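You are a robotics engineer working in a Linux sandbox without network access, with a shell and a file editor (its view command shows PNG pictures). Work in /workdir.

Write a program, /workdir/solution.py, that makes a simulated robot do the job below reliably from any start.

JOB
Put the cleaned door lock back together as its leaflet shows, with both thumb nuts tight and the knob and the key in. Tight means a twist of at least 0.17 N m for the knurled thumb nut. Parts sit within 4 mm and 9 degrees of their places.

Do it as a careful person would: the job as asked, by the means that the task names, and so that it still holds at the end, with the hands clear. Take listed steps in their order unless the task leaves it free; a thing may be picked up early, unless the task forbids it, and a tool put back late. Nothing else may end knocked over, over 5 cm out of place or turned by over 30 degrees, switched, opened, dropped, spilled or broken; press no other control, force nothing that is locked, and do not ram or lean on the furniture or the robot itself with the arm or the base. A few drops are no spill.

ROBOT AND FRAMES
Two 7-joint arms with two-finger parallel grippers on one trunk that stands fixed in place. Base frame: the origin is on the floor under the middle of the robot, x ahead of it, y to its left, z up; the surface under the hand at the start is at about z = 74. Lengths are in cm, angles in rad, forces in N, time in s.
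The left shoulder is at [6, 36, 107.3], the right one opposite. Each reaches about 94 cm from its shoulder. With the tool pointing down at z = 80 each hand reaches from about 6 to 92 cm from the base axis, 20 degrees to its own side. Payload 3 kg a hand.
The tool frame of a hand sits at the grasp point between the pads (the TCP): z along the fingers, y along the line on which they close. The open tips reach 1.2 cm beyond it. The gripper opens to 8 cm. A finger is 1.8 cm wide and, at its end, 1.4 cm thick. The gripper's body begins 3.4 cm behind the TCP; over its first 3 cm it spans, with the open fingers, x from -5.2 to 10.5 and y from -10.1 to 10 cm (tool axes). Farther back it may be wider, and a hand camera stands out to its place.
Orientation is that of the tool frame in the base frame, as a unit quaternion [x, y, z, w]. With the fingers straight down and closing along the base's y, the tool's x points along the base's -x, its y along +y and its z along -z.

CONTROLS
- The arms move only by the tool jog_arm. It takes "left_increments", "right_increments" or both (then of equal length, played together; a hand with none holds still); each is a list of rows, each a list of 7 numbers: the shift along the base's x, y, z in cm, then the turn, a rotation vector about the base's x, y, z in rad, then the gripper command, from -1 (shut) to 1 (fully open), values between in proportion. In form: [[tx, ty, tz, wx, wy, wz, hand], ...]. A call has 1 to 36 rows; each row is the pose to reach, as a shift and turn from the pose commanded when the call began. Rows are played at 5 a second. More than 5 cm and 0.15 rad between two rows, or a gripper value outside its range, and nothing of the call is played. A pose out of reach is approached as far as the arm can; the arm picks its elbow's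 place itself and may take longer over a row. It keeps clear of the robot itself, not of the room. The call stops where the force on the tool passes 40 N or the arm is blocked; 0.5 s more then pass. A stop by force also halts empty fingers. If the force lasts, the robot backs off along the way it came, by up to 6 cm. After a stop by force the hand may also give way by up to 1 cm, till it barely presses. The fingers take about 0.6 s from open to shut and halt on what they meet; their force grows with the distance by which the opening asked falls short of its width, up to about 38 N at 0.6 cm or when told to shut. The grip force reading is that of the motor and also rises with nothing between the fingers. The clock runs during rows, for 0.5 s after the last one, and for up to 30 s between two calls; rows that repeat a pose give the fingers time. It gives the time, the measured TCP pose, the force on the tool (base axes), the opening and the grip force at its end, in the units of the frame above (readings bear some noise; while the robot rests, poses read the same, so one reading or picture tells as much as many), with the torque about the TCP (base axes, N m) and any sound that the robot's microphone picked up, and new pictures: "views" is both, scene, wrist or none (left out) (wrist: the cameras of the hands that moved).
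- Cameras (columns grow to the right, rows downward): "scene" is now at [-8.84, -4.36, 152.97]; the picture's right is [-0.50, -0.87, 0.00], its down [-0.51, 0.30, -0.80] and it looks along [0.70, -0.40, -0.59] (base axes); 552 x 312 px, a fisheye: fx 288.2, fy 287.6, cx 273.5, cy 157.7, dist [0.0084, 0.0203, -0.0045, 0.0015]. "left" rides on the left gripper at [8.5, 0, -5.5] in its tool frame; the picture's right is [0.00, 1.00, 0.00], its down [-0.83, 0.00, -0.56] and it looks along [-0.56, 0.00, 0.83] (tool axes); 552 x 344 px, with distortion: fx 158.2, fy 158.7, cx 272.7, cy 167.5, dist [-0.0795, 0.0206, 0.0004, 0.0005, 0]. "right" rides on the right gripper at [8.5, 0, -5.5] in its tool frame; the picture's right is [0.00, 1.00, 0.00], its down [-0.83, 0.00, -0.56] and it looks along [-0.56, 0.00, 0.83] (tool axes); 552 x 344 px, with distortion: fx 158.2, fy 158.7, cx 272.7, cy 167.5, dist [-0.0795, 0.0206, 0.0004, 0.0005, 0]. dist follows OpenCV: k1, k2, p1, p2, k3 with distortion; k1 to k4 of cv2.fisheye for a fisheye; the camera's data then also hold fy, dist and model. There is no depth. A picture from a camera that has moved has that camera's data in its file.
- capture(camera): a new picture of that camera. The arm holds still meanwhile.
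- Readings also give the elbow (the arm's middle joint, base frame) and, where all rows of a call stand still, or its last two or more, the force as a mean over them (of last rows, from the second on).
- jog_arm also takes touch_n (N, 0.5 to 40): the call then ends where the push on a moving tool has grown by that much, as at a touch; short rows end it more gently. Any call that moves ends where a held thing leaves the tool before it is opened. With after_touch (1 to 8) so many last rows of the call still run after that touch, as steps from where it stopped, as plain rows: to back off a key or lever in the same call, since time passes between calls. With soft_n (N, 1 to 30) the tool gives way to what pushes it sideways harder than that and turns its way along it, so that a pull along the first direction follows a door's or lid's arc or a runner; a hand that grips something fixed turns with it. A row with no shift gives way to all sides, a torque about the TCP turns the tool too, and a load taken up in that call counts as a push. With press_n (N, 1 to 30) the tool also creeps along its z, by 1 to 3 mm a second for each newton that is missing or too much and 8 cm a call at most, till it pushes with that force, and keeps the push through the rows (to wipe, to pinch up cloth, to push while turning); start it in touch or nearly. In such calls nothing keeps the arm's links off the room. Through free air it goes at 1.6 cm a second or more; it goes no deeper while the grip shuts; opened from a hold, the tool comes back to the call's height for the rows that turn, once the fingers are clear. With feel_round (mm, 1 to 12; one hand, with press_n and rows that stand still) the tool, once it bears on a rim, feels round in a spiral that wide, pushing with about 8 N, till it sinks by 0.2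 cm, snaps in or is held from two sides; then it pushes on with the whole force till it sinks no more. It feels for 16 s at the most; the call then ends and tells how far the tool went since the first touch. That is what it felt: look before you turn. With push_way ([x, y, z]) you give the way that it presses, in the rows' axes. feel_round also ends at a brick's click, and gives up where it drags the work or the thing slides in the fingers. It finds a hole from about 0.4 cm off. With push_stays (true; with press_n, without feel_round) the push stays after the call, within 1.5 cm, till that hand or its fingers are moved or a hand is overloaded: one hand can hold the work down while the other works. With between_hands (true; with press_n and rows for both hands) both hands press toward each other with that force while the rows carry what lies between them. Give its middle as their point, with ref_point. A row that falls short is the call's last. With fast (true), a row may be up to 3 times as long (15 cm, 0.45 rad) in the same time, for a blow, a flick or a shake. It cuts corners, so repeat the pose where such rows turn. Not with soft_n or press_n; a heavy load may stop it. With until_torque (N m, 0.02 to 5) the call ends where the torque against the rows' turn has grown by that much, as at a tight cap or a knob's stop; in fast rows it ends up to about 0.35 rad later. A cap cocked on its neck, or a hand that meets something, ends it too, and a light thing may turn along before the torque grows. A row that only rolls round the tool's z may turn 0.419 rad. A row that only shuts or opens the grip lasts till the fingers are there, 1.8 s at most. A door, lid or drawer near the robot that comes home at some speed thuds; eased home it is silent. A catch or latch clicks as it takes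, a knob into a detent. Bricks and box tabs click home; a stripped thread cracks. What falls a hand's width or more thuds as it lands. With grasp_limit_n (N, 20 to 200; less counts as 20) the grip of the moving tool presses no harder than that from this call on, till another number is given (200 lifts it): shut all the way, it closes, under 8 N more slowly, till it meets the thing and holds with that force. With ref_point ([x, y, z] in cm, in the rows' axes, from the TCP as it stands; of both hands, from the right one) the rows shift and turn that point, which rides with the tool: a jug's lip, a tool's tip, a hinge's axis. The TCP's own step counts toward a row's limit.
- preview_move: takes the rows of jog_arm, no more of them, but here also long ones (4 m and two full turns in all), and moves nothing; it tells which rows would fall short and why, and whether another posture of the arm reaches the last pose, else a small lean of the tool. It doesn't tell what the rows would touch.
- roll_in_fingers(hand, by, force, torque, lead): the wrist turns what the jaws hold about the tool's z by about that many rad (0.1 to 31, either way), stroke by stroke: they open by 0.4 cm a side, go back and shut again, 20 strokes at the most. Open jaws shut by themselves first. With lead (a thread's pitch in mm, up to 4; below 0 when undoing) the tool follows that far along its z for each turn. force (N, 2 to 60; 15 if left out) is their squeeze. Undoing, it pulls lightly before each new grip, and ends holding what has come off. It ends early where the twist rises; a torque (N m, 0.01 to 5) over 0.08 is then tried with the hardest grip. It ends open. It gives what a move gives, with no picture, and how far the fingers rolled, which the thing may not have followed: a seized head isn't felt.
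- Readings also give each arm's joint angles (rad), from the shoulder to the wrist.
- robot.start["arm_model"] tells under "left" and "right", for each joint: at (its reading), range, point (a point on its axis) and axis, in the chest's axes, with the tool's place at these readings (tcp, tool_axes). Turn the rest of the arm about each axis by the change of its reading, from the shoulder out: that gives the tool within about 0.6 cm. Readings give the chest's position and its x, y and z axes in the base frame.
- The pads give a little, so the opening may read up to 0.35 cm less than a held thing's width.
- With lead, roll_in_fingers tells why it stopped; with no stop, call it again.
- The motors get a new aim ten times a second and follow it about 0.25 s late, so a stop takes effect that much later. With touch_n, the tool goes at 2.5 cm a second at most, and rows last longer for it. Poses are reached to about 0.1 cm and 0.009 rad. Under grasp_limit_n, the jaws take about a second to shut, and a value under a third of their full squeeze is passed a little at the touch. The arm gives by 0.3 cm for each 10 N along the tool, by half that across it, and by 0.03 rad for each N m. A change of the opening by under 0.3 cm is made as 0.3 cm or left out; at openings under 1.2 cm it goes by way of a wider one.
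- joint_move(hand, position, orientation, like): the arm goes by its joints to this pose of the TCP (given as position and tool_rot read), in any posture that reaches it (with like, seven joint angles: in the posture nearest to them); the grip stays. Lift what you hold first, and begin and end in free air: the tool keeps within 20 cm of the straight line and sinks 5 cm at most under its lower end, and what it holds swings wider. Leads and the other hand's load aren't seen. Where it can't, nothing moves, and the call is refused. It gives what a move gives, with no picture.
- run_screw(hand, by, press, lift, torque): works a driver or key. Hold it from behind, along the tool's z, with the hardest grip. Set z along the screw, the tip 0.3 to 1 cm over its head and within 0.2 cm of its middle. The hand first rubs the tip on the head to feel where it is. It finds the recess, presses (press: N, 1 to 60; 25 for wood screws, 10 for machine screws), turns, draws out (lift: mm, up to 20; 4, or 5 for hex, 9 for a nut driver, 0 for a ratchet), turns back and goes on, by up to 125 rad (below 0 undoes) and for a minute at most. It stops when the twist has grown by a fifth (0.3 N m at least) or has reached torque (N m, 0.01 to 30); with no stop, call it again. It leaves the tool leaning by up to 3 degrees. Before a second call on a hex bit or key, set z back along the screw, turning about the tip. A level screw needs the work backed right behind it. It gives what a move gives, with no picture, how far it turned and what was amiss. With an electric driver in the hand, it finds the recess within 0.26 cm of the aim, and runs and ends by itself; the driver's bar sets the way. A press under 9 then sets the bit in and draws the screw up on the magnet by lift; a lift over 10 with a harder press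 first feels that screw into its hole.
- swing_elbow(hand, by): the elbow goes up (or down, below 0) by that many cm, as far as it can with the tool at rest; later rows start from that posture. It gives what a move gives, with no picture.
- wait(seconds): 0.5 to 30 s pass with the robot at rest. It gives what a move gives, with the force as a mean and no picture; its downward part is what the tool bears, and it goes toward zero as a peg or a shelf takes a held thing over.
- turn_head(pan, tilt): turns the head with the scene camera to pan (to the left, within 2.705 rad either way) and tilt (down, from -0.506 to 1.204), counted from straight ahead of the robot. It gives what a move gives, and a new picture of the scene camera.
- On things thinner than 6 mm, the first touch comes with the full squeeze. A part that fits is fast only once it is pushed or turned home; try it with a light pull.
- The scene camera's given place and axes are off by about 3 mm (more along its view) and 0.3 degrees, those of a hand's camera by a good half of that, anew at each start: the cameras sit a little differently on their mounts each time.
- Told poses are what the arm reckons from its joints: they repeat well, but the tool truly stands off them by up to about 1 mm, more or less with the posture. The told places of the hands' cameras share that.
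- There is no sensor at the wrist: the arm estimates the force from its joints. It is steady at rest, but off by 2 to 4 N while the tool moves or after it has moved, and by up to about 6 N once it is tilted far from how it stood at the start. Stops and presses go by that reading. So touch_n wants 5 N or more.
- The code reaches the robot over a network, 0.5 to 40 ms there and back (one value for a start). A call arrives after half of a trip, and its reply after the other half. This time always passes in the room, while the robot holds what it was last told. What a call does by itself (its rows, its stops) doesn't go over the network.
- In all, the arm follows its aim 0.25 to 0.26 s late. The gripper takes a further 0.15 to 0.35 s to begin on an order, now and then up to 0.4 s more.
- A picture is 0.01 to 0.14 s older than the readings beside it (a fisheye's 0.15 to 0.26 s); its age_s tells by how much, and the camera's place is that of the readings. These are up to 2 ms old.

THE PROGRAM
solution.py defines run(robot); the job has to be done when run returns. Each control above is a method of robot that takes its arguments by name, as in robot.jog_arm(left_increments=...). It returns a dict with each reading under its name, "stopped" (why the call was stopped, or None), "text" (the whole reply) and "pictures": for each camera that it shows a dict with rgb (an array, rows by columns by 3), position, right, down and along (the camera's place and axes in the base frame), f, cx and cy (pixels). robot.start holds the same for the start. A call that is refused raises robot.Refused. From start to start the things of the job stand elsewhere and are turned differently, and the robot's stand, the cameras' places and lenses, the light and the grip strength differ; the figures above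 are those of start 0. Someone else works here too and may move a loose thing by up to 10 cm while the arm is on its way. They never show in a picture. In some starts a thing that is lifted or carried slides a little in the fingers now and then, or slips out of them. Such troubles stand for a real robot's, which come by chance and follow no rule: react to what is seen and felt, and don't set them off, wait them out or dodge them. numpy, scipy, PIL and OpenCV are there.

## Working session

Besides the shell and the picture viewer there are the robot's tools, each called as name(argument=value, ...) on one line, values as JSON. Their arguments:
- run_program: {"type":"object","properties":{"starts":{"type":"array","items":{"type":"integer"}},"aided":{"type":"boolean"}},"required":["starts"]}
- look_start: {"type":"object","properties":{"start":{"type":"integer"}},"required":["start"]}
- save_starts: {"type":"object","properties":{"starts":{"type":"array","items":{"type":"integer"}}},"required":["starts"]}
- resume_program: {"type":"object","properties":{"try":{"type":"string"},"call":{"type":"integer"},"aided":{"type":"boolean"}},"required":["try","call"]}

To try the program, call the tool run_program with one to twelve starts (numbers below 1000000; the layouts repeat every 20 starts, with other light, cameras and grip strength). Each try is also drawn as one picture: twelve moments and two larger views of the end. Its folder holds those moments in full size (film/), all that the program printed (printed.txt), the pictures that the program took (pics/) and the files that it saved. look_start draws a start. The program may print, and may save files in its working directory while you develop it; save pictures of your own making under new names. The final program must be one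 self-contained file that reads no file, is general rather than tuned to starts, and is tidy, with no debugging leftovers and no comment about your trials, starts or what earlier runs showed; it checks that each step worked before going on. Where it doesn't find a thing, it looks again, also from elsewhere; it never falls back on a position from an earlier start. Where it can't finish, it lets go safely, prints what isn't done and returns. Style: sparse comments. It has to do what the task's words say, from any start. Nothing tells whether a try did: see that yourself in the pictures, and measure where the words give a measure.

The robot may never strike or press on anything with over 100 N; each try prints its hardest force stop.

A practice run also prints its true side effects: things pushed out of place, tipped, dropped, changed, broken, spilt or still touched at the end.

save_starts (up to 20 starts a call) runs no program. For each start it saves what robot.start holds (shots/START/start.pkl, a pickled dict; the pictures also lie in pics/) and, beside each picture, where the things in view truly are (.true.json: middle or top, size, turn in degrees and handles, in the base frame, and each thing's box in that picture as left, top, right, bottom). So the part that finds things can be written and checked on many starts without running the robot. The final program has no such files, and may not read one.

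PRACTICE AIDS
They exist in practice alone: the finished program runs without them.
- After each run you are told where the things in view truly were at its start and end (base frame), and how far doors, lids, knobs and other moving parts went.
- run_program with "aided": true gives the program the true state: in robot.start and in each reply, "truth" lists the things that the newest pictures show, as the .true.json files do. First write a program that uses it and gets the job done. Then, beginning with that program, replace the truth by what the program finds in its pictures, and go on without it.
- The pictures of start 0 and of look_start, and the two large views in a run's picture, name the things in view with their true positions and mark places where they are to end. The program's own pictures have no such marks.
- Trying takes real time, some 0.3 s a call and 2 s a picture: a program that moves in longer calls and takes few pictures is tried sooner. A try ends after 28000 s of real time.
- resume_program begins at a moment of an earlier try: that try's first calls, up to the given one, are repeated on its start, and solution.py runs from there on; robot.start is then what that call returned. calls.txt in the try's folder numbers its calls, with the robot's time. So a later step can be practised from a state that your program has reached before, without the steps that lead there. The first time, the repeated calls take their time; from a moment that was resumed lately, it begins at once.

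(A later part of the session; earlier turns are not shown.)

```bash
cd /workdir && cat src/d_arm.py; cat dev/p_debug.py dev/hooks.py dev/x_latch.py dev/build.py dev/lg.sh; nproc; free -g; df -h . | tail -1
```

```text
WORK_SPOT = (45, -5, 74.9)
CAMERA, TIPS = np.array([8.5, 0, -5.5]), 1.3


def camera_at(point, yaw, pitch=0.0):
    """The tool pose that puts the hand's camera at a point."""
    axes = tool_axes(yaw, pitch)
    return frame(point - axes @ CAMERA, axes)


class Arm:
    """One arm with its hand camera. Its poses are in the board's frame, which it takes to lie at origin.

    mount and offset are how the camera and the fingers stand off their told places.
    """

    def __init__(self, robot, side):
        self.robot, self.side = robot, side
        self.outward = 1 if side == "left" else -1
        model = robot.start["arm_model"][side]
        chest = frame(robot.start["chest position"], np.array(robot.start["chest axes"]).T)
        self.zero, self.limits = np.array(model["at"]), np.array(model["range"])
        self.pivots, self.axes = apply(chest, model["point"]), unit(np.array(model["axis"]) @ chest[:3, :3].T)
        self.zero_pose = chest @ frame(model["tcp"], Rotation.from_matrix(np.array(model["tool_axes"]).T).as_matrix())
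        self.mount, self.offset, self.origin = np.eye(4), np.eye(4), frame(WORK_SPOT)
        self.sharpening, self.calibrated = 0.0, False
        self.read(robot.start)
        self.commanded, self.opening = self.told, 8.0

    @property
    def pose(self):
        return inv(self.origin) @ self.told @ self.offset

    @property
    def aim(self):
        return inv(self.origin) @ self.commanded @ self.offset

    def in_base(self, pose):
        return self.origin @ pose @ inv(self.offset)

    def read(self, reply):
        def own(name):
            return np.array(reply[f"{self.side}_{name}"])

        self.told = frame(own("position"), Rotation.from_quat(own("tool_rot")).as_matrix())
        self.joints, self.width = own("joint angles"), float(own("width"))
        self.force, self.torque = own("contact_force"), own("ft_torque")
        return reply

    def chain(self, joints):
        """The tool's pose, and each joint's pivot and axis."""
        moved, pivots, axes = np.eye(4), [], []
        for pivot, axis, by in zip(self.pivots, self.axes, joints - self.zero):
            pivots.append(apply(moved, pivot))
            axes.append(moved[:3, :3] @ axis)
            spin = turn(axis * by)
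            moved = moved @ frame(pivot - spin @ pivot, spin)
        return moved @ self.zero_pose, np.array(pivots), np.array(axes)

    def solve(self, pose, joints):
        """Joint angles for a pose, with the third joint left as it is."""
        joints, free = np.array(joints, float), [0, 1, 3, 4, 5, 6]
        for _ in range(25):
            at, pivots, axes = self.chain(joints)
            error = np.r_[(pose[:3, 3] - at[:3, 3]) / 30, cv2.Rodrigues(pose[:3, :3] @ at[:3, :3].T)[0].ravel()]
            if np.abs(error).max() < 1e-3:
                joints[6] = (joints[6] - self.limits[6].mean() + np.pi) % (2 * np.pi) - np.pi + self.limits[6].mean()
                return joints
            jacobian = np.c_[np.cross(axes, at[:3, 3] - pivots) / 30, axes][free]
            step = np.linalg.solve(jacobian @ jacobian.T + 1e-4 * np.eye(6), jacobian @ error)
            joints[free] += step * min(1, 0.6 / np.abs(step).max())
        return None

    def posture(self, pose, caution=1.0):
        """A posture clear of the joints' ends, with the elbow up and not out toward the room."""
        pose = self.in_base(pose)
        to = pose[:3, 3] - self.pivots[0]
        heading = np.arctan2(to[1], to[0]) * self.axes[0, 2]
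        guess = np.array([heading, 0.4, 0, 2.2, 0, 0.6, 0])
        guess[6] = rotvec(inv(self.chain(guess)[0]) @ pose)[2]
        for swing in (0, 0.3, -0.3, 0.6, -0.6, 0.9, -0.9):
            guess[2] = swing
            joints = self.solve(pose, guess)
            if joints is None:
                if swing == 0:
                    return None
                continue
            margin = np.minimum(joints - self.limits[:, 0], self.limits[:, 1] - joints)
            elbow_out = (self.chain(joints)[1][3, 1] - self.pivots[0, 1]) * self.outward
            if np.all(margin + 0.1 * (1 - caution) > [0.1, 0.1, 0.1, 0.015, 0.1, 0.1, 0.25]) and elbow_out < 3.5:
                return joints
        return None

    def strain(self, tools):
        """How near the wrist would come to the ends of its turn, from 0 to 1, for many poses."""
        tools = self.in_base(tools)
        to = tools[..., :3, 3] - self.pivots[0]
        wrist = (np.arctan2(to[..., 1], to[..., 0]) + np.arctan2(tools[..., 0, 1], tools[..., 1, 1])) * self.axes[0, 2]
        return ramp(wrapped(wrist - self.limits[6].mean()), np.pi - 1.3, np.pi)

    def sweep(self, joints, count):
        """The tool's poses while each joint turns evenly to a new posture."""
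        return np.array([inv(self.origin) @ self.chain(between)[0] for between in np.linspace(self.joints, joints, count)])

    def order(self, control, **arguments):
        try:
            return getattr(self.robot, control)(**arguments)
        except self.robot.Refused as refusal:
            raise Trouble(f"the {self.side} arm refuses: {refusal}") from None

    def swing_to(self, pose):
        joints, pose = self.posture(pose, 0), self.in_base(pose)
        if joints is None:
            raise Trouble(f"the {self.side} arm can't reach that far")
        reply = self.read(self.order("joint_move", hand=self.side, position=pose[:3, 3].tolist(), like=joints.tolist(),
                                     orientation=Rotation.from_matrix(pose[:3, :3]).as_quat().tolist()))
        self.commanded = self.told if reply["stopped"] else pose
        if reply["stopped"]:
            raise Trouble(f"the {self.side} arm was stopped: {reply['stopped']}")

    def straighten(self, clear):
        """Takes out, above a height, the twist that the upper arm has gathered. A folded arm bears less of it."""
        for height in (clear + 6, clear + 3, clear + 1.3):
            raised = shifted(self.aim, Z * max(0, height - self.aim[2, 3]))
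            joints = self.posture(raised, 0)
            if joints is not None:
                twisted_too_far = abs(joints[2] - self.joints[2]) > (0.3 if joints[3] > 2.8 else 0.8)
                if twisted_too_far and not self.move(raised, 4.5, rest=0):
                    if lowest_of_hand(self.sweep(joints, 20), np.full(20, self.width)).min() > clear - 1.2:
                        self.swing_to(raised)
                return

    def off(self, pose):
        """How far the tool is from a pose, a tenth of a radian counting as a centimetre."""
        return np.linalg.norm(twist_between(self.pose, pose) * np.repeat([1, 10], 3))

    def follow(self, poses, **options):
        """Goes through the poses, a fifth of a second each; tells why it stopped on the way, if it did."""
        while poses:
            bridge = self.line_to(poses[0], 4.6)[:-1]
            way = (bridge + poses)[:24]
            rows = [[*twist_between(self.commanded, self.in_base(pose)).tolist(), self.opening / 4 - 1] for pose in way]
            reply = self.read(self.order("jog_arm", **{f"{self.side}_increments": rows}, **options))
            short, done = "out of reach" in reply["text"], len(way)
            self.commanded = self.told if reply["stopped"] or short else self.in_base(way[-1])
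            if short:
                done -= np.argmin([self.off(pose) for pose in way[::-1]])
            if reply["stopped"] or self.off(way[done - 1]) > 2.8:
                return (reply["stopped"] or "out of reach").split(";")[0]
            poses = poses[max(1, done - len(bridge)):]
        return None

    def line_to(self, pose, step=3.0, start=None):
        start = self.aim if start is None else start
        twist = twist_between(start, pose)
        count = int(np.ceil(max(np.linalg.norm(twist[:3]) / step, np.linalg.norm(twist[3:]) / 0.14, 0.5)))
        return [twisted(start, twist * (i + 1) / count, start[:3, 3]) for i in range(count)]

    def way_to(self, goal, step):
        """Poses from here to the goal, much as turning each joint evenly would give them."""
        joints = next((found for found in (self.posture(goal, caution) for caution in (1, 0)) if found is not None), None)
        if joints is None:
            raise Trouble(f"the {self.side} arm can't reach that far")
        count = max(np.linalg.norm((goal - self.aim)[:3, 3]) / step, np.abs(joints - self.joints).max() / 0.1)
        way = self.sweep(joints, int(count) + 2)
        errors = np.linspace(twist_between(way[0], self.aim), twist_between(way[-1], goal), len(way))
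        return [twisted(pose, error, pose[:3, 3]) for error, pose in zip(errors, way)]

    def move(self, pose, step=3.0, rest=1, **options):
        return self.follow(self.line_to(pose, step) + [pose] * rest, **options)

    def settle(self, pose, within=0.035):
        """Goes to the pose and takes out what friction leaves of the way."""
        self.move(pose, step=1.5)
        for _ in range(3):
            if self.off(pose) > 0.8:
                raise Trouble(f"the {self.side} hand doesn't get to its place")
            error = twist_between(self.pose, pose)
            if np.linalg.norm(error[:2]) < within and abs(error[2]) < 0.1 and np.linalg.norm(error[3:]) < within / 7:
                break
            self.move(twisted(self.aim, 0.8 * np.clip(error, -0.15, 0.15), self.aim[:3, 3]))

    def set_opening(self, opening):
        self.opening = float(np.clip(opening, 0, 8))
        return self.follow([self.aim] * 3)

    def roll(self, **options):
        reply = self.read(self.order("roll_in_fingers", hand=self.side, **options))
        self.commanded, self.opening = self.told, self.width
        return reply["stopped"], reply["fingers rolled"]

    def look(self):
        return View(self.order("capture", camera=self.side)["pictures"][self.side], self)
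# dev wrapper: logs steps, keeps all views
import pickle,time,traceback,sys
np.set_printoptions(precision=2,suppress=True,linewidth=200)
_CAP=4500; import os; _LOG=open('log.txt','w'); _REC=[]; _T0=time.time(); _ST={'real':{},'fits':[],'n':0,'tag':'','truth':{},'t':0,'F':None}
def log(*a): print(f"[{_ST['n']} {_ST['t']:.0f}s]",*a,file=_LOG,flush=True)
def _show(pose): return f"{pose[:3,3]} yaw {np.degrees(np.arctan2(pose[1,0],pose[0,0])):.1f} tilt {np.degrees(angle(pose[:3,2],Z)):.1f}"
def _tw(t): return f"{t[:3]} {np.degrees(t[3:]).round(1)}"
_NAMES={'brass latch bolt':'latch','brass follower':'follower','coil spring':'spring','blued dead bolt':'dead bolt','brass lever':'brass lever','copper lever':'copper lever','black lock cover':'cover','brass door knob':'knob','old door key':'key','knurled thumb nut':'nut'}
def _true(part,near=None):
    F=_ST['F']; c=[t for t in _ST['truth'].get('last',[]) if _NAMES.get(t['name'],'?') in part.name and 'size' in t]
    if not c: return 'no truth'
    near=part.centre if near is None else near
    t=min(c,key=lambda t:np.linalg.norm(apply(inv(F.right.origin),t['centre'])-near))
    return f"true-est {apply(inv(F.right.origin),t['centre'])-near} yaw {(t.get('yaw',0)+270)%360-180:.0f} tilt {t.get('tilt',0)}"
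class _Robot:
    def __init__(s,r): s._r=r; s.start=r.start; s.Refused=r.Refused
    def __getattr__(s,k):
        f=getattr(s._r,k)
        def call(**kw):
            assert time.time()-_T0<_CAP,'time cap'
            _ST['n']+=1; t0=time.time(); o=f(**kw); _ST['real'][k]=_ST['real'].get(k,0)+time.time()-t0; _ST['t']=o.get('time_s',_ST['t'])
            _ST['grip']=o.get('right_grasp_force',_ST.get('grip'))
            if o.get('truth'): _ST['truth']['last']=o['truth']
            if o.get('stopped') and not ('changed by as much' in o['stopped'] and _ST['tag'].endswith('/step')) or k=='roll_in_fingers' or 'out of reach' in o['text'] or 'sound' in o['text'].lower() or 'feel_round' in kw: log('   !',k,' '.join(l for l in o['text'].split('\n') if not l.startswith(('left_','right_','time_s','chest','head','right joints','left joints'))).split('; the commanded pose')[0].replace('the force on the tool changed by as much as was asked','TOUCH')[:420])
            return o
        return call
def _safe(f,*a,**k):
    try: return f(*a,**k)
    except Trouble: raise
    except Exception as e: log('HOOK',repr(e)); return None
def _wrap(cls,name,after=None,before=None):
    f=getattr(cls,name)
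    def g(s,*a,**k):
        old=_ST['tag']; _ST['tag']=old+'/'+name; b=_safe(before,s,*a,**k) if before else None; t=time.process_time()
        try: r=f(s,*a,**k)
        except Trouble as e: log(name,'TROUBLE',e); raise
        finally: _ST['tag']=old
        m=_safe(after,s,r,b,*a,**k)
        if m is not None: log(name,m,f'({time.process_time()-t:.0f}s)' if time.process_time()-t>6 else '')
        return r
    setattr(cls,name,g)
_look=Arm.look
def _l(s):
    v=_look(s); F=_ST['F']
    _REC.append(dict(n=_ST['n'],tag=_ST['tag'],side=s.side,pose=s.told,w=s.width,origin=s.origin,mount=s.mount,offset=s.offset,sharpening=s.sharpening,joints=s.joints,truth=_ST['truth'].get('last'),
        pic=dict(rgb=cv2.imencode('.png',v.rgb)[1],dist=v.lens,f=v.focal[0],fy=v.focal[1],cx=v.middle[0],cy=v.middle[1],position=v.told[:3,3],right=v.told[:3,0],down=v.told[:3,1],along=v.told[:3,2]),
        parts=[(p.pose,p.fitted) for p in F.scene.parts],lock=F.scene.lock,gripped=F.gripped,held=F.held and F.held.name,in_hand=F.in_hand))
    v.index=len(_REC)-1; return v
Arm.look=_l
_init=Worker.__init__
def _i(s,r): _init(s,r); _ST['F']=s
Worker.__init__=_i
HOOKS
_run=run
def run(robot):
    log(os.getcwd())
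    try: _run(_Robot(robot))
    except Exception: log(traceback.format_exc()); print(traceback.format_exc()[-600:])
    log('END real %.0f cpu %.0f'%(time.time()-_T0,time.process_time()),{k:round(v) for k,v in _ST['real'].items()}); pickle.dump(dict(views=_REC,around=np.packbits(_ST['F'].scene.around)),open('rec.pkl','wb'))
def _c(v): return '['+' '.join(('%.2f'%x).replace('-0.00','0').replace('0.00','0').replace('0.','.',int(abs(x)<1)) for x in v)+']'
def _t(t): return _c(t[:3])+'('+' '.join('%.0f'%x for x in np.degrees(t[3:])).replace('-0','0')+')'
_fit=fit
def fit(*a,**k):
    r=_fit(*a,**k); _ST['fits']=_ST['fits'][-40:]+[r]; return r
def _clear(*a): _ST['fits']=[]
_wrap(Worker,'calibrate',lambda s,r,b:f"{s.arm.side} origin {_show(s.arm.origin)} mount {_t(twist_between(HOME,s.arm.mount))} off {s.arm.offset[1,3]:.2f} sup {_ST['fits'][-1][1]:.2f}")
_wrap(Worker,'survey',lambda s,r,b,*a:' '.join(f"{p.name[:3]}:{p.merit:.2f}@{p.centre[0]:.0f},{p.centre[1]:.0f}" for p in s.scene.loose))
_wrap(Scene,'inspect',lambda s,r,b,p,v,a=False:f"v{v[0].index} {p.name} {'ASTRAY ' if a else ''}{r[1]:.2f} {_show(r[0])} {_true(p,apply(r[0],p.shape.centre))}")
_gone=Scene.gone
def _g(s,p,v):
    r=_gone(s,p,v)
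    if r: log('GONE',p.name,_true(p))
    return r
Scene.gone=_g
_wrap(Arm,'swing_to',lambda s,r,b,p:f"q3 {b:.1f}->{s.joints[2]:.1f}" if abs(b-s.joints[2])>.7 else None,lambda s,p:s.joints[2])
_wrap(Planner,'next_move',lambda s,r,b,p:f"{r.arm.side} {r.part.name} cost {r.cost:.1f} open {r.opening:.1f} lean {np.degrees(angle((r.pose@r.grip.tool)[:3,2],-Z)):.0f} -> {'lock' if r.goal is None else _show(r.goal)}")
_wrap(Fitter,'grip',lambda s,r,b,m:f"{m.part.name} v{len(_REC)-1} {_ST['fits'][-1][1]:.2f} w {s.arm.width:.2f}/{m.grip.width} F {_ST['grip']} hold {_c((s.in_hand@m.grip.holding)[:3,3])}")
def _inh(s,p,q): return _t(np.r_[apply(p,s.held.shape.centre)-apply(q,s.held.shape.centre),rotvec(p@inv(q))])
def _hf(s): return _ST['fits'][-1:]*7 if s.held.shape is SPRING else _ST['fits'][-(11 if s.held.shape is COVER else 7):]
_wrap(Fitter,'lift',lambda s,r,b,p:None)
_wrap(Fitter,'check_hold',lambda s,r,b,over_lock=0:f"v{r.index} {max(f[1] for f in _hf(s)[:-6]):.2f}/{max(f[1] for f in _hf(s)[-6:]):.2f} {_inh(s,s.in_hand,b)}{' SLID' if s.gripped is not b else ''}",lambda s,**k:_clear() or s.gripped)
_wrap(Fitter,'check_case',lambda s,r,b,v:f"{len(_ST['fits'])}:{_ST['fits'][-1][1]:.2f} {_t(twist_between(b,s.scene.lock))}",lambda s,v:_clear() or s.scene.lock)
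_wrap(Fitter,'step',lambda s,r,b,t,st,f=7:f"{'touch' if r else 'down'} {(s.arm.pose-t)[2,3]:.2f} F {_c(s.arm.force)}" if st<.2 else None)
def _yaw(p): return np.degrees(np.arctan2(*-p[1::-1,0]))
_wrap(Fitter,'insert',lambda s,r,b,p,i:f"{p.name} short {(s.arm.pose@s.in_hand-(s.scene.place(p) if i else p.stand))[2,3]:.2f} camera yaw {_yaw(s.arm.pose)+180:.0f}")
_wrap(Fitter,'tighten',lambda s,r,b,p:None if r else f"FAILED z {s.arm.pose[2,3]-b:.2f}",lambda s,p:s.arm.pose[2,3])
_mv=Arm.move
def _m(s,*a,**k):
    r=_mv(s,*a,**k); _ST.setdefault('tq',[]).append((s.torque[2],s.force[2],s.pose[2,3])); return r
Arm.move=_m
def _nutyaw(p):
    F=_ST['F']; T=[t for t in _ST['truth'].get('last',[]) if 'size' in t]; n=[t for t in T if 'nut' in t['name']]; c=[t for t in T if t['name'].endswith('cover')]
    if not n or not c or p.shape is not NUT: return ''
    n=min(n,key=lambda t:np.linalg.norm(apply(inv(F.right.origin),t['centre'])-F.scene.place(p)[:3,3])); return f"nutyaw {(n['yaw']-c[0]['yaw'])%360:.0f}"
_wrap(Fitter,'bear_down',lambda s,r,b,p:f"{r} rolled {p.rolled:.1f} fit {_ST['fits'][-1][1]:.2f} off {_c((_ST['fits'][-1][0]-b)[:2,3])} z {_ST['tq'][-3][2]:.2f} F {_ST['tq'][-3][1]:.0f} {_ST['tq'][-2][1]:.0f} Tz {_ST['tq'][-2][0]:.2f} {_nutyaw(p)}",lambda s,p:s.arm.pose)
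for _n in ('feel_in','turn_in','rock'): _wrap(Fitter,_n,lambda s,r,b,*a:f"{r} {_t(twist_between(b,s.arm.pose))} F {_c(s.arm.force)}",lambda s,*a:s.arm.pose)
def _off(s,o,pose): P=s.place(o); pose=o.nearest(pose,P); return _t(np.r_[apply(pose,o.shape.centre)-apply(P,o.shape.centre),rotvec(pose@inv(P))])
def _seat(s,r,b,p,v):
    f=_ST['fits']; m=f"{p.name[:3]}{'*'*(len(v)>3)} {'ok' if r else 'BAD'} {max(x[1] for x in f[:-2]):.2f}/{max(x[1] for x in f[-2:]):.2f}{_off(s,p,p.pose)}"
    _ST.setdefault('seat',[]).append(m)
_wrap(Scene,'check_seat',_seat,_clear)
_wrap(Scene,'follow_lock',lambda s,r,b,*a:_ST.update(ls=max(f[1] for f in _ST['fits'][-5:])))
def _caseyaw():
    c=[t for t in _ST['truth'].get('last',[]) if 'case' in t['name'] and 'size' in t]
    if not c: return ''
    F=_ST['F']; return f"case te {_c((apply(inv(F.right.origin),c[0]['centre'])-F.scene.lock[:3,3])[:2])} {c[0]['yaw']+90:.0f}"
_wrap(Fitter,'verify',lambda s,r,b,p:f"v{len(_REC)-3} {(_ST['seat'] or ['LOST'])[-1]} {_true(p)} lock {_ST['ls']:.2f} {_t(twist_between(HOME,s.scene.lock))} {_caseyaw()} {_nutyaw(p)}\n      others "+' '.join(_ST['seat'][:-1]),lambda s,p:_ST.update(seat=[]))
_wrap(Fitter,'recover',lambda s,r,b:'')
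# harness: the latch is set too far in at one start
if os.getcwd().endswith('start89'):
    _target=Fitter.target
    Fitter.target=lambda s,p:_target(s,p)@frame((.22*(p.shape is LATCH),0,0))
_wrap(Fitter,'draw_latch',lambda s,r,b,look:f"look {look} {_off(s.scene,s.scene.named('latch'),s.scene.named('latch').pose)}")
# usage: build.py [debug] [extra dev files appended]
import sys,glob
src=''.join(open(f).read() for f in sorted(glob.glob('/workdir/src/*.py')))
for f in sys.argv[1:]:
    src+='\n\n'+(open('/workdir/dev/p_debug.py').read().replace('HOOKS',open('/workdir/dev/hooks.py').read()) if f=='debug' else open(f).read())
open('/workdir/solution.py','w').write(src); compile(src,'s','exec'); print(src.count('\n'),'lines')
#!/bin/bash
# usage: lg.sh run [from-regex] [count] [exclude-regex]   (first match only)
f=$(ls -d /workdir/runs/*$1* | tail -1)/log.txt
n=$(grep -n -m1 -E "${2:-.}" $f | cut -d: -f1)
tail -n +$n $f | grep -v -E "${4:-^$}" | head -${3:-40} | sed -E 's/jog_arm stopped in row ([0-9]+) \(right hand\): TOUCH/T\1/; s/ [0-9]+s\]/]/; s/ +/ /g; s/true-est/te/; s/-0\.0 /0 /g; s/the right arm was stopped on its way/WAY/' | cut -c1-${W:-170}
2
               total        used        free      shared  buff/cache   available
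Mem:               3           0           2           0           0           3
Swap:              0           0           0
/dev/vda        252G  5.7G   76G   7% /
```

```bash
cd /workdir && for d in runs/02[345]_*; do echo "$d: $(grep -c SLID $d/log.txt) slid; $(grep -c GONE $d/log.txt) gone; $(grep -v '^\s*$' $d/printed.txt | sort | uniq -c | sort -rn | head -6 | tr -s ' ' | tr '\n' ';' | cut -c1-330) $(tail -1 $d/log.txt | cut -c1-50)"; done
```

```text
runs/023_start60: 2 slid; 0 gone;  2 there is no room to take the first nut; 1 the right arm was stopped on its way: stopped in row 5 (right hand): the force on the tool changed by as much as was asked; 1 the right arm was stopped on its way: stopped in row 4 (right hand): the held thing left the tool; 1 the right arm was stopped on its way: stopped in row 2 (ri [1229 2460s] END real 3448 cpu 443 {'jog_arm': 209
runs/023_start62: 0 slid; 0 gone;  1 there is no room to take the first nut; 1 the spring isn't where it was; 1 the case isn't where it was; 1 giving up on the first nut; 1 Not done: dead bolt, brass lever, copper lever, first nut, second nut, key, knob.; [1026 6740s] END real 12582 cpu 461 {'jog_arm': 18
runs/023_start69: 0 slid; 1 gone;  9 the first nut doesn't go in; 2 the case isn't where it was; 1 the right arm was stopped on its way: stopped in row 5 (right hand): the held thing left the tool; 1 the right arm was stopped on its way: stopped in row 1 (right hand): the held thing left the tool; 1 the first nut has slid in the fingers; 1 giving up on the first [1090 2465s] END real 5881 cpu 205 {'jog_arm': 516
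runs/024_start63: 9 slid; 0 gone;  3 the knob has slid in the fingers; 1 the right arm was stopped on its way: stopped in row 7 (right hand): the force on the tool changed by as much as was asked; 1 the right arm was stopped on its way: stopped in row 6 (right hand): the force on the tool changed by as much as was asked; 1 the right arm was stopped on its way: s [1409 3135s] END real 5712 cpu 505 {'jog_arm': 378
runs/024_start64: 1 slid; 0 gone;  1 the spring has slid in the fingers; 1 the right arm was stopped on its way: stopped in row 7 (right hand): the held thing left the tool; 1 the right arm was stopped on its way: stopped in row 1 (right hand): the held thing left the tool; 1 The lock is together.; [628 1351s] END real 2103 cpu 140 {'jog_arm': 1066
runs/024_start65: 0 slid; 0 gone;  1 The lock is together.; [619 1380s] END real 2184 cpu 125 {'jog_arm': 1141
runs/024_start66: 0 slid; 1 gone;  1 the spring has slid in the fingers; 1 the right arm was stopped on its way: stopped in row 9 (right hand): the held thing left the tool; 1 the right arm was stopped on its way: stopped in row 2 (right hand): the held thing left the tool; 1 the cover slipped out; 1 The lock is together.; [704 1552s] END real 2410 cpu 169 {'jog_arm': 1253
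runs/024_start67: 1 slid; 1 gone;  1 the right arm was stopped on its way: stopped in row 5 (right hand): the held thing left the tool; 1 the dead bolt has slid in the fingers; 1 The lock is together.; [634 1446s] END real 2406 cpu 168 {'jog_arm': 1220
runs/024_start73: 1 slid; 0 gone;  2 the spring has slid in the fingers; 1 the right arm was stopped on its way: stopped in row 24 (right hand): the held thing left the tool; 1 the first nut isn't where it was; 1 the fingers didn't get down to the spring; 1 The lock is together.; [674 1573s] END real 2490 cpu 216 {'jog_arm': 1200
runs/024_start74: 3 slid; 0 gone;  1 the spring isn't where it was; 1 the second nut has slid in the fingers; 1 The lock is together.; [578 1313s] END real 2262 cpu 148 {'jog_arm': 1181
runs/024_start76: 1 slid; 1 gone;  10 the spring doesn't go in; 2 the spring has slid in the fingers; 1 the right arm was stopped on its way: stopped in row 8 (right hand): the held thing left the tool; 1 giving up on the spring; 1 Not done: spring, cover, first nut, second nut, key, knob.; [716 1229s] END real 1511 cpu 136 {'jog_arm': 1169
runs/024_start79: 0 slid; 0 gone;  1 The lock is together.; [568 1261s] END real 2202 cpu 153 {'jog_arm': 1096
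runs/025_start80: 3 slid; 1 gone;  1 the knob is not in the fingers as it was taken; 1 The lock is together.; [624 1389s] END real 2718 cpu 233 {'jog_arm': 1170
runs/025_start81: 2 slid; 0 gone;  1 The lock is together.; [574 1270s] END real 2455 cpu 168 {'jog_arm': 1085
runs/025_start82: 1 slid; 0 gone;  5 the spring isn't where it was; 3 the cover is not to be found; 1 the spring is not in the fingers as it was taken; 1 the spring has slid in the fingers; 1 the right arm was stopped on its way: stopped in row 4 (right hand): the force on the tool passed its limit at 40 N (the readings are from after the stop); 1 the right arm  [1451 3482s] END real 4500 cpu 1482 {'jog_arm': 24
runs/025_start88: 0 slid; 0 gone;  13 there is no room to take the key; 1 the spring isn't where it was; 1 the spring has slid in the fingers; 1 the right arm was stopped on its way: stopped in row 5 (right hand): the held thing left the tool; 1 the key doesn't go in; 1 the case isn't where it was; [962 2189s] END real 3836 cpu 462 {'jog_arm': 2105
runs/025_start89: 0 slid; 0 gone;  1 the spring has slid in the fingers; 1 The lock is together.; [487 1074s] END real 2294 cpu 138 {'jog_arm': 897,
runs/025_start90: 1 slid; 0 gone;  2 the right hand doesn't get to its place; 1 the spring has slid in the fingers; 1 The lock is together.; [554 1233s] END real 2461 cpu 153 {'jog_arm': 1003
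runs/025_start91: 0 slid; 0 gone;  1 the spring has slid in the fingers; 1 the dead bolt doesn't go in; 1 The lock is together.; [677 1412s] END real 2684 cpu 178 {'jog_arm': 1228
runs/025_start92: 0 slid; 0 gone;  1 The lock is together.; [601 1321s] END real 2575 cpu 202 {'jog_arm': 1146
runs/025_start95: 1 slid; 1 gone;  1 the second nut has slid in the fingers; 1 the right arm was stopped on its way: stopped in row 7 (right hand): the held thing left the tool; 1 The lock is together.; [535 1200s] END real 2423 cpu 153 {'jog_arm': 996,
```

```bash
cd /workdir && W=200 bash dev/lg.sh 025_start90 'TROUBLE|force on the tool passed|40 N' 1; grep -n -E "TROUBLE|! " runs/025_start90/log.txt | grep -v roll_in | cut -c1-200 | head -30; echo; grep -n -E "draw_latch" runs/025_start89/log.txt | cut -c1-200
```

```text
[116] ! jog_arm stops so far: 1, the hardest at 40 N stopped in row 17 (right hand): the force on the tool passed its limit at 40 N (the readings are from after the stop)
2:[25 57s]    ! jog_arm stopped in row 12 (right hand): TOUCH
28:[116 218s]    ! jog_arm stops so far: 1, the hardest at 40 N stopped in row 17 (right hand): the force on the tool passed its limit at 40 N (the readings are from after the stop)
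35:[133 247s]    ! jog_arm right hand out of reach, approached as far as the arm can: row 7 (row 7: joint 4 at its end (1 is at the shoulder); short by 0.7 cm and 0.0 rad) stops so far: 1, the hardest
36:[134 248s]    ! jog_arm right hand out of reach, approached as far as the arm can: row 1 (row 1: joint 4 at its end (1 is at the shoulder); short by 0.7 cm and 0.0 rad) stops so far: 1, the hardest
37:[135 249s]    ! jog_arm right hand out of reach, approached as far as the arm can: row 1 (row 1: joint 4 at its end (1 is at the shoulder); short by 1.2 cm and 0.0 rad) stops so far: 1, the hardest
38:[136 249s]    ! jog_arm right hand out of reach, approached as far as the arm can: row 1 (row 1: joint 4 at its end (1 is at the shoulder); short by 1.7 cm and 0.0 rad) stops so far: 1, the hardest
39:[138 250s]    ! jog_arm right hand out of reach, approached as far as the arm can: row 1 (row 1: joint 4 at its end (1 is at the shoulder); short by 0.8 cm and 0.0 rad) stops so far: 1, the hardest
40:[139 251s]    ! jog_arm right hand out of reach, approached as far as the arm can: row 1 (row 1: joint 4 at its end (1 is at the shoulder); short by 1.7 cm and 0.0 rad) stops so far: 1, the hardest
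41:[139 251s] grip TROUBLE the right hand doesn't get to its place
46:[155 278s]    ! jog_arm right hand out of reach, approached as far as the arm can: row 6 (row 6: the arm would meet the robot's body; short by 0.3 cm and 0.0 rad) stops so far: 1, the hardest at 40
47:[156 279s]    ! jog_arm right hand out of reach, approached as far as the arm can: row 2 (row 2: joint 4 at its end (1 is at the shoulder); short by 0.7 cm and 0.0 rad) stops so far: 1, the hardest
48:[157 280s]    ! jog_arm right hand out of reach, approached as far as the arm can: row 1 (row 1: joint 4 at its end (1 is at the shoulder); short by 0.8 cm and 0.0 rad) stops so far: 1, the hardest
49:[158 280s]    ! jog_arm right hand out of reach, approached as far as the arm can: row 1 (row 1: joint 4 at its end (1 is at the shoulder); short by 1.3 cm and 0.0 rad) stops so far: 1, the hardest
50:[159 281s]    ! jog_arm right hand out of reach, approached as far as the arm can: row 1 (row 1: joint 4 at its end (1 is at the shoulder); short by 1.8 cm and 0.0 rad) stops so far: 1, the hardest
51:[161 282s]    ! jog_arm right hand out of reach, approached as far as the arm can: row 1 (row 1: joint 4 at its end (1 is at the shoulder); short by 0.9 cm and 0.0 rad) stops so far: 1, the hardest
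52:[162 282s]    ! jog_arm right hand out of reach, approached as far as the arm can: row 1 (row 1: joint 4 at its end (1 is at the shoulder); short by 1.8 cm and 0.0 rad) stops so far: 1, the hardest
53:[162 282s] grip TROUBLE the right hand doesn't get to its place
104:[294 491s] check_hold TROUBLE the spring has slid in the fingers
105:[294 491s] insert TROUBLE the spring has slid in the fingers
193:[539 1213s]    ! jog_arm the right tool went since the first touch: [-0.13, 0.1, -2.69] stops so far: 1, the hardest at 40 N stopped in row 2 (right hand): it sank and bears again, or is held from

69:[231 382s] draw_latch look False [.15 .01 0](0 0 0) 
81:[259 429s] draw_latch look False [.15 .01 0](0 0 0) 
```

```bash
cd /workdir && W=230 bash dev/lg.sh 025_start90 . 62 'out of reach'; sed -n 112,118p runs/025_start90/calls.txt | cut -c1-260
```

```text
[0] /workdir/runs/025_start90
[25] ! T12
[25] calibrate right origin [43.06 -6.52 74.89] yaw -89.9 tilt 0.0 mount [-.25 -.06 -.18](0 0 0) (9s)
[46] survey dea:0.99@-11,-17 bra:1.23@15,-6 cop:1.23@15,-12 lat:1.03@-17,-4 fol:0.99@-8,-9 spr:0.71@13,10 cov:1.18@-18,6 fir:1.04@-1,-19 sec:0.92@9,8 key:0.85@23,3 kno:0.97@-1,-12 (49s)
[52] inspect v16 dead bolt 1.01 [-11.45 -16.96 -0. ] yaw 30.2 tilt 0.0 te [-0.09 -0.08 0.04] yaw 30 tilt 0 
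[52] next_move right dead bolt cost 0.0 open 4.4 lean 0 -> lock 
[58] grip dead bolt v19 0.70 w 2.58/2.56 F 26.9 hold [-.05 0 -.04] 
[60] check_hold v20 0.52/0.55 [.01 .01 -.01](0 0 0) 
[64] check_hold v21 0.49/0.50 [-.01 -.03 -.03](0 0 0) 
[64] check_case 1:0.49 [.01 .01 0](0 0 0) 
[66] check_hold v22 0.49/0.51 [0 -.01 -.03](0 0 0) 
[66] check_case 1:0.43 [0 0 0](0 0 0) 
[71] step touch 2.13 F [-.80 .60 2.00] 
[73] check_hold v23 0.48/0.52 [-.01 -.02 -.04](0 0 0) 
[73] check_case 1:0.46 [-.01 -.02 0](0 0 0) 
[79] step down 0.13 F [-.20 .50 3.60] 
[79] insert dead bolt short 0.05 camera yaw 360 
[88] verify v24 dea ok 0.64/0.65[-.04 -.01 0](0 0 -1) te [-0.02 -0. 0.03] yaw -1 tilt 0 lock 0.51 [.02 -.05 0](0 0 0) case te [-.05 -.12] 0 
 others 
[96] inspect v27 brass lever 1.28 [15.02 -6.03 1. ] yaw 0.2 tilt 0.0 te [-0.03 -0.05 0.04] yaw 0 tilt 0 
[96] next_move right brass lever cost 1.1 open 7.6 lean 0 -> lock 
[103] grip brass lever v30 0.68 w 5.68/5.76 F 27.1 hold [.06 0 0] 
[105] check_hold v31 0.47/0.53 [-.02 .01 0](0 0 0) 
[109] check_hold v32 0.52/0.56 [-.01 .02 0](0 0 0) 
[109] check_case 1:0.46 [-.01 -.02 0](0 0 0) 
[111] check_hold v33 0.29/0.40 [.02 .01 0](0 0 0) 
[111] check_case 1:0.43 [.04 -.01 0](0 0 0) 
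[116] ! jog_arm stops so far: 1, the hardest at 40 N stopped in row 17 (right hand): the force on the tool passed its limit at 40 N (the readings are from after the stop)
[116] step touch 0.23 F [-.40 .80 1.50] 
[116] insert brass lever short 0.11 camera yaw 90 
[125] verify v34 bra ok 0.52/0.60[.02 0 0](0 0 0) te [-0.06 -0.03 0.03] yaw 0 tilt 0 lock 0.46 [-.09 -.03 0](0 0 0) case te [-.04 -.14] 0 
 others dea ok 0.53/0.53[-.03 -.01 0](0 0 0) 
[131] inspect v37 copper lever 1.29 [ 15.04 -12.04 1. ] yaw -0.2 tilt 0.0 te [-0.06 -0.04 0.04] yaw 0 tilt 0 
[131] next_move right copper lever cost 1.0 open 7.6 lean 0 -> lock 
[139] grip TROUBLE the right hand doesn't get to its place
[141] recover 
[147] swing_to q3 -0.7->0 
[151] inspect v41 copper lever 1.27 [ 15.04 -12.02 1. ] yaw 0.1 tilt 0.0 te [-0.06 -0.06 0.04] yaw 0 tilt 0 
[151] next_move right copper lever cost 1.0 open 7.6 lean 0 -> lock 
[162] grip TROUBLE the right hand doesn't get to its place
[164] recover 
[166] swing_to q3 -1.0->0.8 
[174] inspect v45 copper lever 1.28 [ 15.05 -12.04 1. ] yaw -0.1 tilt 0.0 te [-0.07 -0.05 0.04] yaw 0 tilt 0 
[174] next_move right copper lever cost 3.0 open 7.6 lean 0 -> lock 
[180] grip copper lever v48 0.67 w 5.68/5.76 F 27.3 hold [-.01 0 0] 
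[182] check_hold v49 0.54/0.56 [.01 -.02 0](0 0 0) 
[187] check_hold v50 0.48/0.57 [.03 -.02 0](0 0 0) 
[187] check_case 1:0.51 [-.01 -.04 0](0 0 0) 
[189] check_hold v51 0.53/0.60 [.02 -.02 0](0 0 0) 
[189] check_case 1:0.47 [.01 .02 0](0 0 0) 
[192] step down 0.25 F [-1.30 -.10 6.50] 
[192] insert copper lever short 0.13 camera yaw 270 
[196] swing_to q3 1.9->0.0 
[202] verify v52 cop ok 0.56/0.61[.05 -.02 0](0 0 0) te [-0.05 0.03 0.06] yaw 0 tilt 0 lock 0.48 [-.13 -.07 0](0 0 0) case te [.01 -.09] 0 
 others dea ok 0.52/0.52[-.04 -.03 0](0 0 0) bra ok 0.52/0.61[0 -.04 0](0 0 0) 
[208] inspect v55 latch 1.03 [-17.36 -4.49 -0. ] yaw 0.0 tilt 0.0 te [-0.06 -0.05 0.03] yaw 0 tilt 0 
[208] next_move right latch cost 0.0 open 2.6 lean 0 -> lock 
[214] grip latch v58 0.58 w 0.78/0.8 F 27.2 hold [.04 0 0] 
[216] check_hold v59 0.47/0.49 [-.06 -.03 0](0 0 0) 
[220] check_hold v60 0.56/0.59 [-.01 -.03 0](0 0 0) 
[220] check_case 1:0.47 [.04 -.02 0](0 0 0) 
[222] check_hold v61 0.54/0.61 [-.02 -.02 0](0 0 0) 
112 211.5 s jog_arm
113 212.4 s jog_arm
114 213.3 s jog_arm
115 214.2 s jog_arm
116 218.2 s jog_arm
117 219.7 s jog_arm
118 221.5 s jog_arm
```

```bash
cd /workdir && W=200 bash dev/lg.sh 025_start91 . 50; grep -n "left the tool" runs/02[45]_*/log.txt | grep TROUBLE | cut -c1-100 | head -0; for f in runs/02[345]_*/log.txt; do awk -v f=$f '/next_move/{m=$0} /left the tool/ && /!/{print f, m}' $f | cut -c6-100; done
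```

```text
[0] /workdir/runs/025_start91
[25] ! T12
[25] calibrate right origin [48.01 -6.4 74.96] yaw -89.6 tilt 0.0 mount [-.13 -.16 -.02](0 0 0) (9s)
[46] survey dea:0.92@-16,-16 bra:1.19@15,-6 cop:1.09@15,-12 lat:1.00@-15,-5 fol:0.80@13,7 spr:0.69@5,8 cov:1.11@-18,7 fir:0.94@-0,-18 sec:0.51@-15,21 key:0.78@23,3 kno:0.76@6,-20 (48s)
[52] inspect v16 dead bolt 1.03 [-15.83 -15.49 -0. ] yaw 6.6 tilt 0.0 te [-0.06 -0.01 -0.04] yaw 6 tilt 0 
[52] next_move right dead bolt cost 0.0 open 4.4 lean 0 -> lock 
[58] grip dead bolt v19 0.66 w 2.57/2.56 F 42.5 hold [0 0 .01] 
[60] check_hold v20 0.42/0.52 [-.03 -.04 -.02](0 0 0) 
[64] check_hold v21 0.41/0.49 [-.01 -.05 -.02](0 0 0) 
[64] check_case 1:0.42 [-.05 .06 0](0 0 0) 
[66] check_hold v22 0.47/0.49 [-.02 -.05 -.02](0 0 0) 
[66] check_case 1:0.50 [0 .01 0](0 0 0) 
[68] step touch 2.12 F [.50 -1.50 .90] 
[70] check_hold v23 0.48/0.49 [-.02 -.06 -.01](0 0 0) 
[70] check_case 1:0.45 [-.01 0 0](0 0 0) 
[75] step touch 2.12 F [1.50 -.60 2.00] 
[77] check_hold v24 0.49/0.53 [-.03 -.04 -.03](0 0 0) 
[77] check_case 1:0.45 [-.02 -.01 0](0 0 0) 
[82] step touch 2.12 F [1.40 -1.70 1.00] 
[84] check_hold v25 0.46/0.51 [-.03 -.05 -.02](0 0 0) 
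[84] check_case 1:0.48 [.01 -.01 0](0 0 0) 
[88] step touch 2.13 F [1.70 -1.60 1.20] 
[90] check_hold v26 0.45/0.49 [-.03 -.05 -.01](0 0 0) 
[90] check_case 1:0.41 [-.01 .02 0](0 0 0) 
[95] step touch 2.09 F [1.70 -1.80 2.50] 
[97] check_hold v27 0.45/0.52 [-.01 -.04 -.03](0 0 0) 
[97] check_case 1:0.44 [.01 -.01 0](0 0 0) 
[102] step touch 2.10 F [1.80 -1.00 1.80] 
[104] check_hold v28 0.44/0.55 [-.02 -.03 -.04](0 0 0) 
[104] check_case 1:0.37 [-.01 .01 0](0 0 0) 
[107] step touch 2.10 F [-.10 -2.30 -.90] 
[108] insert TROUBLE the dead bolt doesn't go in
[113] step down 0.04 F [1.70 .70 .10] 
[117] recover 
[124] inspect v29 dead bolt 1.04 [ -5.91 -10.9 -0. ] yaw -149.7 tilt 0.0 te [ 0.02 0.02 -0.04] yaw -150 tilt 0 
[124] next_move right dead bolt cost 0.0 open 4.4 lean 0 -> [ -6.02 -11. 0.03] yaw 180.0 tilt 0.0 
[131] grip dead bolt v32 0.77 w 2.57/2.56 F 42.0 hold [-.02 0 -.01] 
[133] check_hold v33 0.55/0.58 [-.06 -.06 -.02](0 0 0) 
[137] step down 0.02 F [3.40 -1.40 -.20] 
[146] inspect v34 dead bolt 1.02 [ -5.93 -10.94 0. ] yaw -179.6 tilt 0.0 te [ 0.04 -0.13 -0.04] yaw -179 tilt 0 
[146] next_move right dead bolt cost 1.0 open 4.4 lean 0 -> lock 
[153] grip dead bolt v37 0.66 w 2.57/2.56 F 41.5 hold [-.01 0 .07] 
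[155] check_hold v38 0.61/0.61 [.03 .10 -.02](0 0 1) 
[160] check_hold v39 0.47/0.52 [-.01 -.04 -.04](0 0 0) 
[160] check_case 2:0.55 [-.07 .17 0](0 0 -1) 
[162] check_hold v40 0.45/0.49 [0 -.03 -.04](0 0 0) 
[162] check_case 1:0.47 [.02 -.01 0](0 0 0) 
[167] step touch 2.15 F [.50 -2.30 1.20] 
[169] check_hold v41 0.47/0.49 [-.01 -.03 -.04](0 0 0) 
[169] check_case 1:0.52 [0 .01 0](0 0 0) 
023_start60/log.txt [57 125s] next_move right latch cost 0.0 open 2.6 lean 0 -> lock 
023_start60/log.txt [257 480s] next_move right spring cost 1.9 open 1.7 lean 1 -> lock 
023_start60/log.txt [414 738s] next_move right first nut cost 0.0 open 4.2 lean 1 -> [  6.   -1
023_start69/log.txt [183 354s] next_move right cover cost 0.0 open 4.6 lean 0 -> lock 
023_start69/log.txt [1014 2305s] next_move right first nut cost 0.0 open 4.2 lean 0 -> lock 
024_start64/log.txt [115 219s] next_move right brass lever cost 0.0 open 4.4 lean 0 -> lock 
024_start64/log.txt [322 549s] next_move right spring cost 0.0 open 3.0 lean 0 -> lock 
024_start66/log.txt [160 286s] next_move right latch cost 0.0 open 2.6 lean 0 -> lock 
024_start66/log.txt [319 564s] next_move right cover cost 0.0 open 4.6 lean 0 -> lock 
024_start66/log.txt [558 1278s] next_move right knob cost 2.5 open 6.2 lean 24 -> lock (8s)
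024_start67/log.txt [402 749s] next_move right first nut cost 1.8 open 3.4 lean 18 -> [  6.   -
024_start73/log.txt [334 597s] next_move right spring cost 0.0 open 3.0 lean 0 -> lock 
024_start76/log.txt [517 897s] next_move right spring cost 2.5 open 3.0 lean 0 -> lock 
025_start82/log.txt [216 400s] next_move right follower cost 0.0 open 3.4 lean 0 -> lock 
025_start82/log.txt [267 486s] next_move right follower cost 2.4 open 3.4 lean 13 -> [  6.   -1
025_start88/log.txt [192 341s] next_move right follower cost 0.8 open 3.4 lean 15 -> [  6.   -1
025_start95/log.txt [372 805s] next_move right second nut cost 1.9 open 4.2 lean 7 -> [  6.   -
```

```bash
cd /workdir && W=200 bash dev/lg.sh 025_start91 '^\[167' 16 'check_case'; for f in runs/02[45]_*/log.txt; do echo "$(echo $f | cut -c6-16) $(awk '/insert dead bolt/{exit} /step touch/{n++} END{print n+0}' $f) $(grep -m1 'calibrate right' $f | sed 's/.*mount//') $(grep -m1 'verify.*dea' $f | sed 's/.*dea//' | cut -c1-110)"; done
```

```text
[167] step touch 2.15 F [.50 -2.30 1.20] 
[169] check_hold v41 0.47/0.49 [-.01 -.03 -.04](0 0 0) 
[175] step down 0.14 F [-.10 -1.60 4.00] 
[175] insert dead bolt short 0.05 camera yaw 359 
[184] verify v42 dea ok 0.66/0.68[-.01 -.01 0](0 0 0) te [ 0.05 0. -0.03] yaw -1 tilt 0 lock 0.46 [-.03 .25 0](0 0 -1) case te [.03 -.06] -1 
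 others 
[192] inspect v45 brass lever 1.17 [15.05 -6.11 1. ] yaw -0.1 tilt 0.0 te [ 0.03 -0. -0.03] yaw 0 tilt 0 
[192] next_move right brass lever cost 0.0 open 4.4 lean 0 -> lock 
[198] grip brass lever v48 0.76 w 2.48/2.56 F 42.2 hold [-.03 0 0] 
[200] check_hold v49 0.24/0.31 [.04 -.03 0](0 0 0) 
[204] check_hold v50 0.50/0.51 [-.01 -.04 0](0 0 0) 
[206] check_hold v51 0.45/0.49 [.02 -.04 0](0 0 0) 
[211] step down 0.15 F [-.90 -2.10 2.10] 
[211] insert brass lever short 0.03 camera yaw 359 
[220] verify v52 bra ok 0.56/0.60[.01 -.02 0](0 0 -1) te [ 0.09 -0.04 -0.03] yaw -1 tilt 0 lock 0.48 [-.08 .33 0](0 0 -1) case te [.08 -.04] -1 
 others dea ok 0.53/0.56[-.01 -.04 0](0 0 0) 
024_start63 0  [-.09 .13 -.02](0 0 0) (7s)  ok 0.62/0.62[-.03 0 0](0 0 0) true-est [0.05 0.08 0.03] yaw 0 tilt 0 lock 0.48 [-.04 -.03 0](0 0 0) case te [
024_start64 0  [-.11 -.04 -.19](0 0 0) (7s)  ok 0.69/0.72[.07 -.02 0](0 0 0) true-est [0.09 0.03 0.04] yaw 0 tilt 0 lock 0.57 [.01 -.01 0](0 0 0) case te 
024_start65 0  [-.15 .03 .23](0 0 0) (7s)  ok 0.67/0.72[-.02 -.02 0](0 0 0) true-est [0.05 0.03 0.03] yaw 0 tilt 0 lock 0.58 [-.01 -.03 0](0 0 0) case t
024_start66 0  [-.02 .06 .09](0 0 0) (7s)  ok 0.70/0.73[.03 0 0](0 0 0) true-est [-0.01 -0.06  0.04] yaw 0 tilt 0 lock 0.58 [-.01 -.03 0](0 0 0) case te
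024_start67 0  [.23 .07 -.24](0 0 0) (7s)  ok 0.66/0.67[.02 .03 0](0 0 0) true-est [-0.13 -0.04  0.05] yaw 0 tilt 0 lock 0.53 [-.01 .06 0](0 0 0) case t
024_start73 0  [-.17 .02 .10](0 0 0) (7s)  ok 0.70/0.71[.04 -.02 0](0 0 0) true-est [-0.    0.09  0.04] yaw 0 tilt 0 lock 0.58 [.02 -.04 0](0 0 0) case 
024_start74 0  [.08 .14 -.33](0 0 0) (6s)  ok 0.54/0.60[.04 -.04 0](0 0 0) true-est [ 0.07 -0.05  0.  ] yaw 0 tilt 0 lock 0.44 [0 -.03 0](0 0 0) case te
024_start76 0  [.03 .01 .07](0 0 0) (6s)  ok 0.55/0.65[.11 .02 0](0 0 0) true-est [-0.18  0.07  0.1 ] yaw 0 tilt 0 lock 0.47 [.03 .01 0](0 0 0) case te
024_start79 0  [-.07 .08 .03](0 0 0) (7s)  ok 0.72/0.72[0 .02 0](0 0 0) true-est [-0.06 -0.15  0.02] yaw 0 tilt 0 lock 0.56 [.03 0 0](0 0 0) case te [-.
025_start80 0  [.01 .04 .08](0 0 0) (9s)  ok 0.61/0.61[.02 -.02 0](0 0 -1) true-est [ 0.03 -0.01  0.08] yaw -1 tilt 0 lock 0.52 [0 -.02 0](0 0 0) case 
025_start81 2  [-.07 .14 -.26](0 0 0) (9s)  ok 0.55/0.55[.04 -.02 0](0 0 0) true-est [-0.17  0.1   0.01] yaw 0 tilt 0 lock 0.46 [.10 .01 0](0 0 0) case t
025_start82 0  [.01 .09 -.02](0 0 0) (9s)  ok 0.50/0.50[-.04 .02 0](0 0 0) true-est [ 0.06  0.03 -0.04] yaw 0 tilt 0 lock 0.33 [.04 .11 0](0 0 0) case t
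025_start88 0  [.09 -.02 -.17](0 0 0) (9s)  ok 0.67/0.68[.02 .03 0](0 0 0) true-est [-0.11 -0.01  0.03] yaw 0 tilt 0 lock 0.53 [-.01 -.02 0](0 0 0) case 
025_start89 1  [0 -.14 -.03](0 0 0) (9s)  ok 0.70/0.72[-.03 -.04 0](0 0 0) true-est [ 0.02 -0.11  0.04] yaw 0 tilt 0 lock 0.58 [-.01 -.04 0](0 0 0) cas
025_start90 1  [-.25 -.06 -.18](0 0 0) (9s)  ok 0.64/0.65[-.04 -.01 0](0 0 -1) true-est [-0.02 -0.    0.03] yaw -1 tilt 0 lock 0.51 [.02 -.05 0](0 0 0) ca
025_start91 8  [-.13 -.16 -.02](0 0 0) (9s)  ok 0.66/0.68[-.01 -.01 0](0 0 0) true-est [ 0.05  0.   -0.03] yaw -1 tilt 0 lock 0.46 [-.03 .25 0](0 0 -1) ca
025_start92 4  [.06 -.04 .43](0 0 0) (9s)  ok 0.61/0.62[.01 0 0](0 0 0) true-est [-0.01 -0.06  0.02] yaw 0 tilt 0 lock 0.34 [-.04 .08 0](0 0 0) case te 
025_start95 0  [.07 -.14 -.05](0 0 0) (9s)  ok 0.73/0.74[-.01 -.03 0](0 0 1) true-est [0.05 0.05 0.02] yaw 0 tilt 0 lock 0.56 [.02 -.03 0](0 0 0) case te
```

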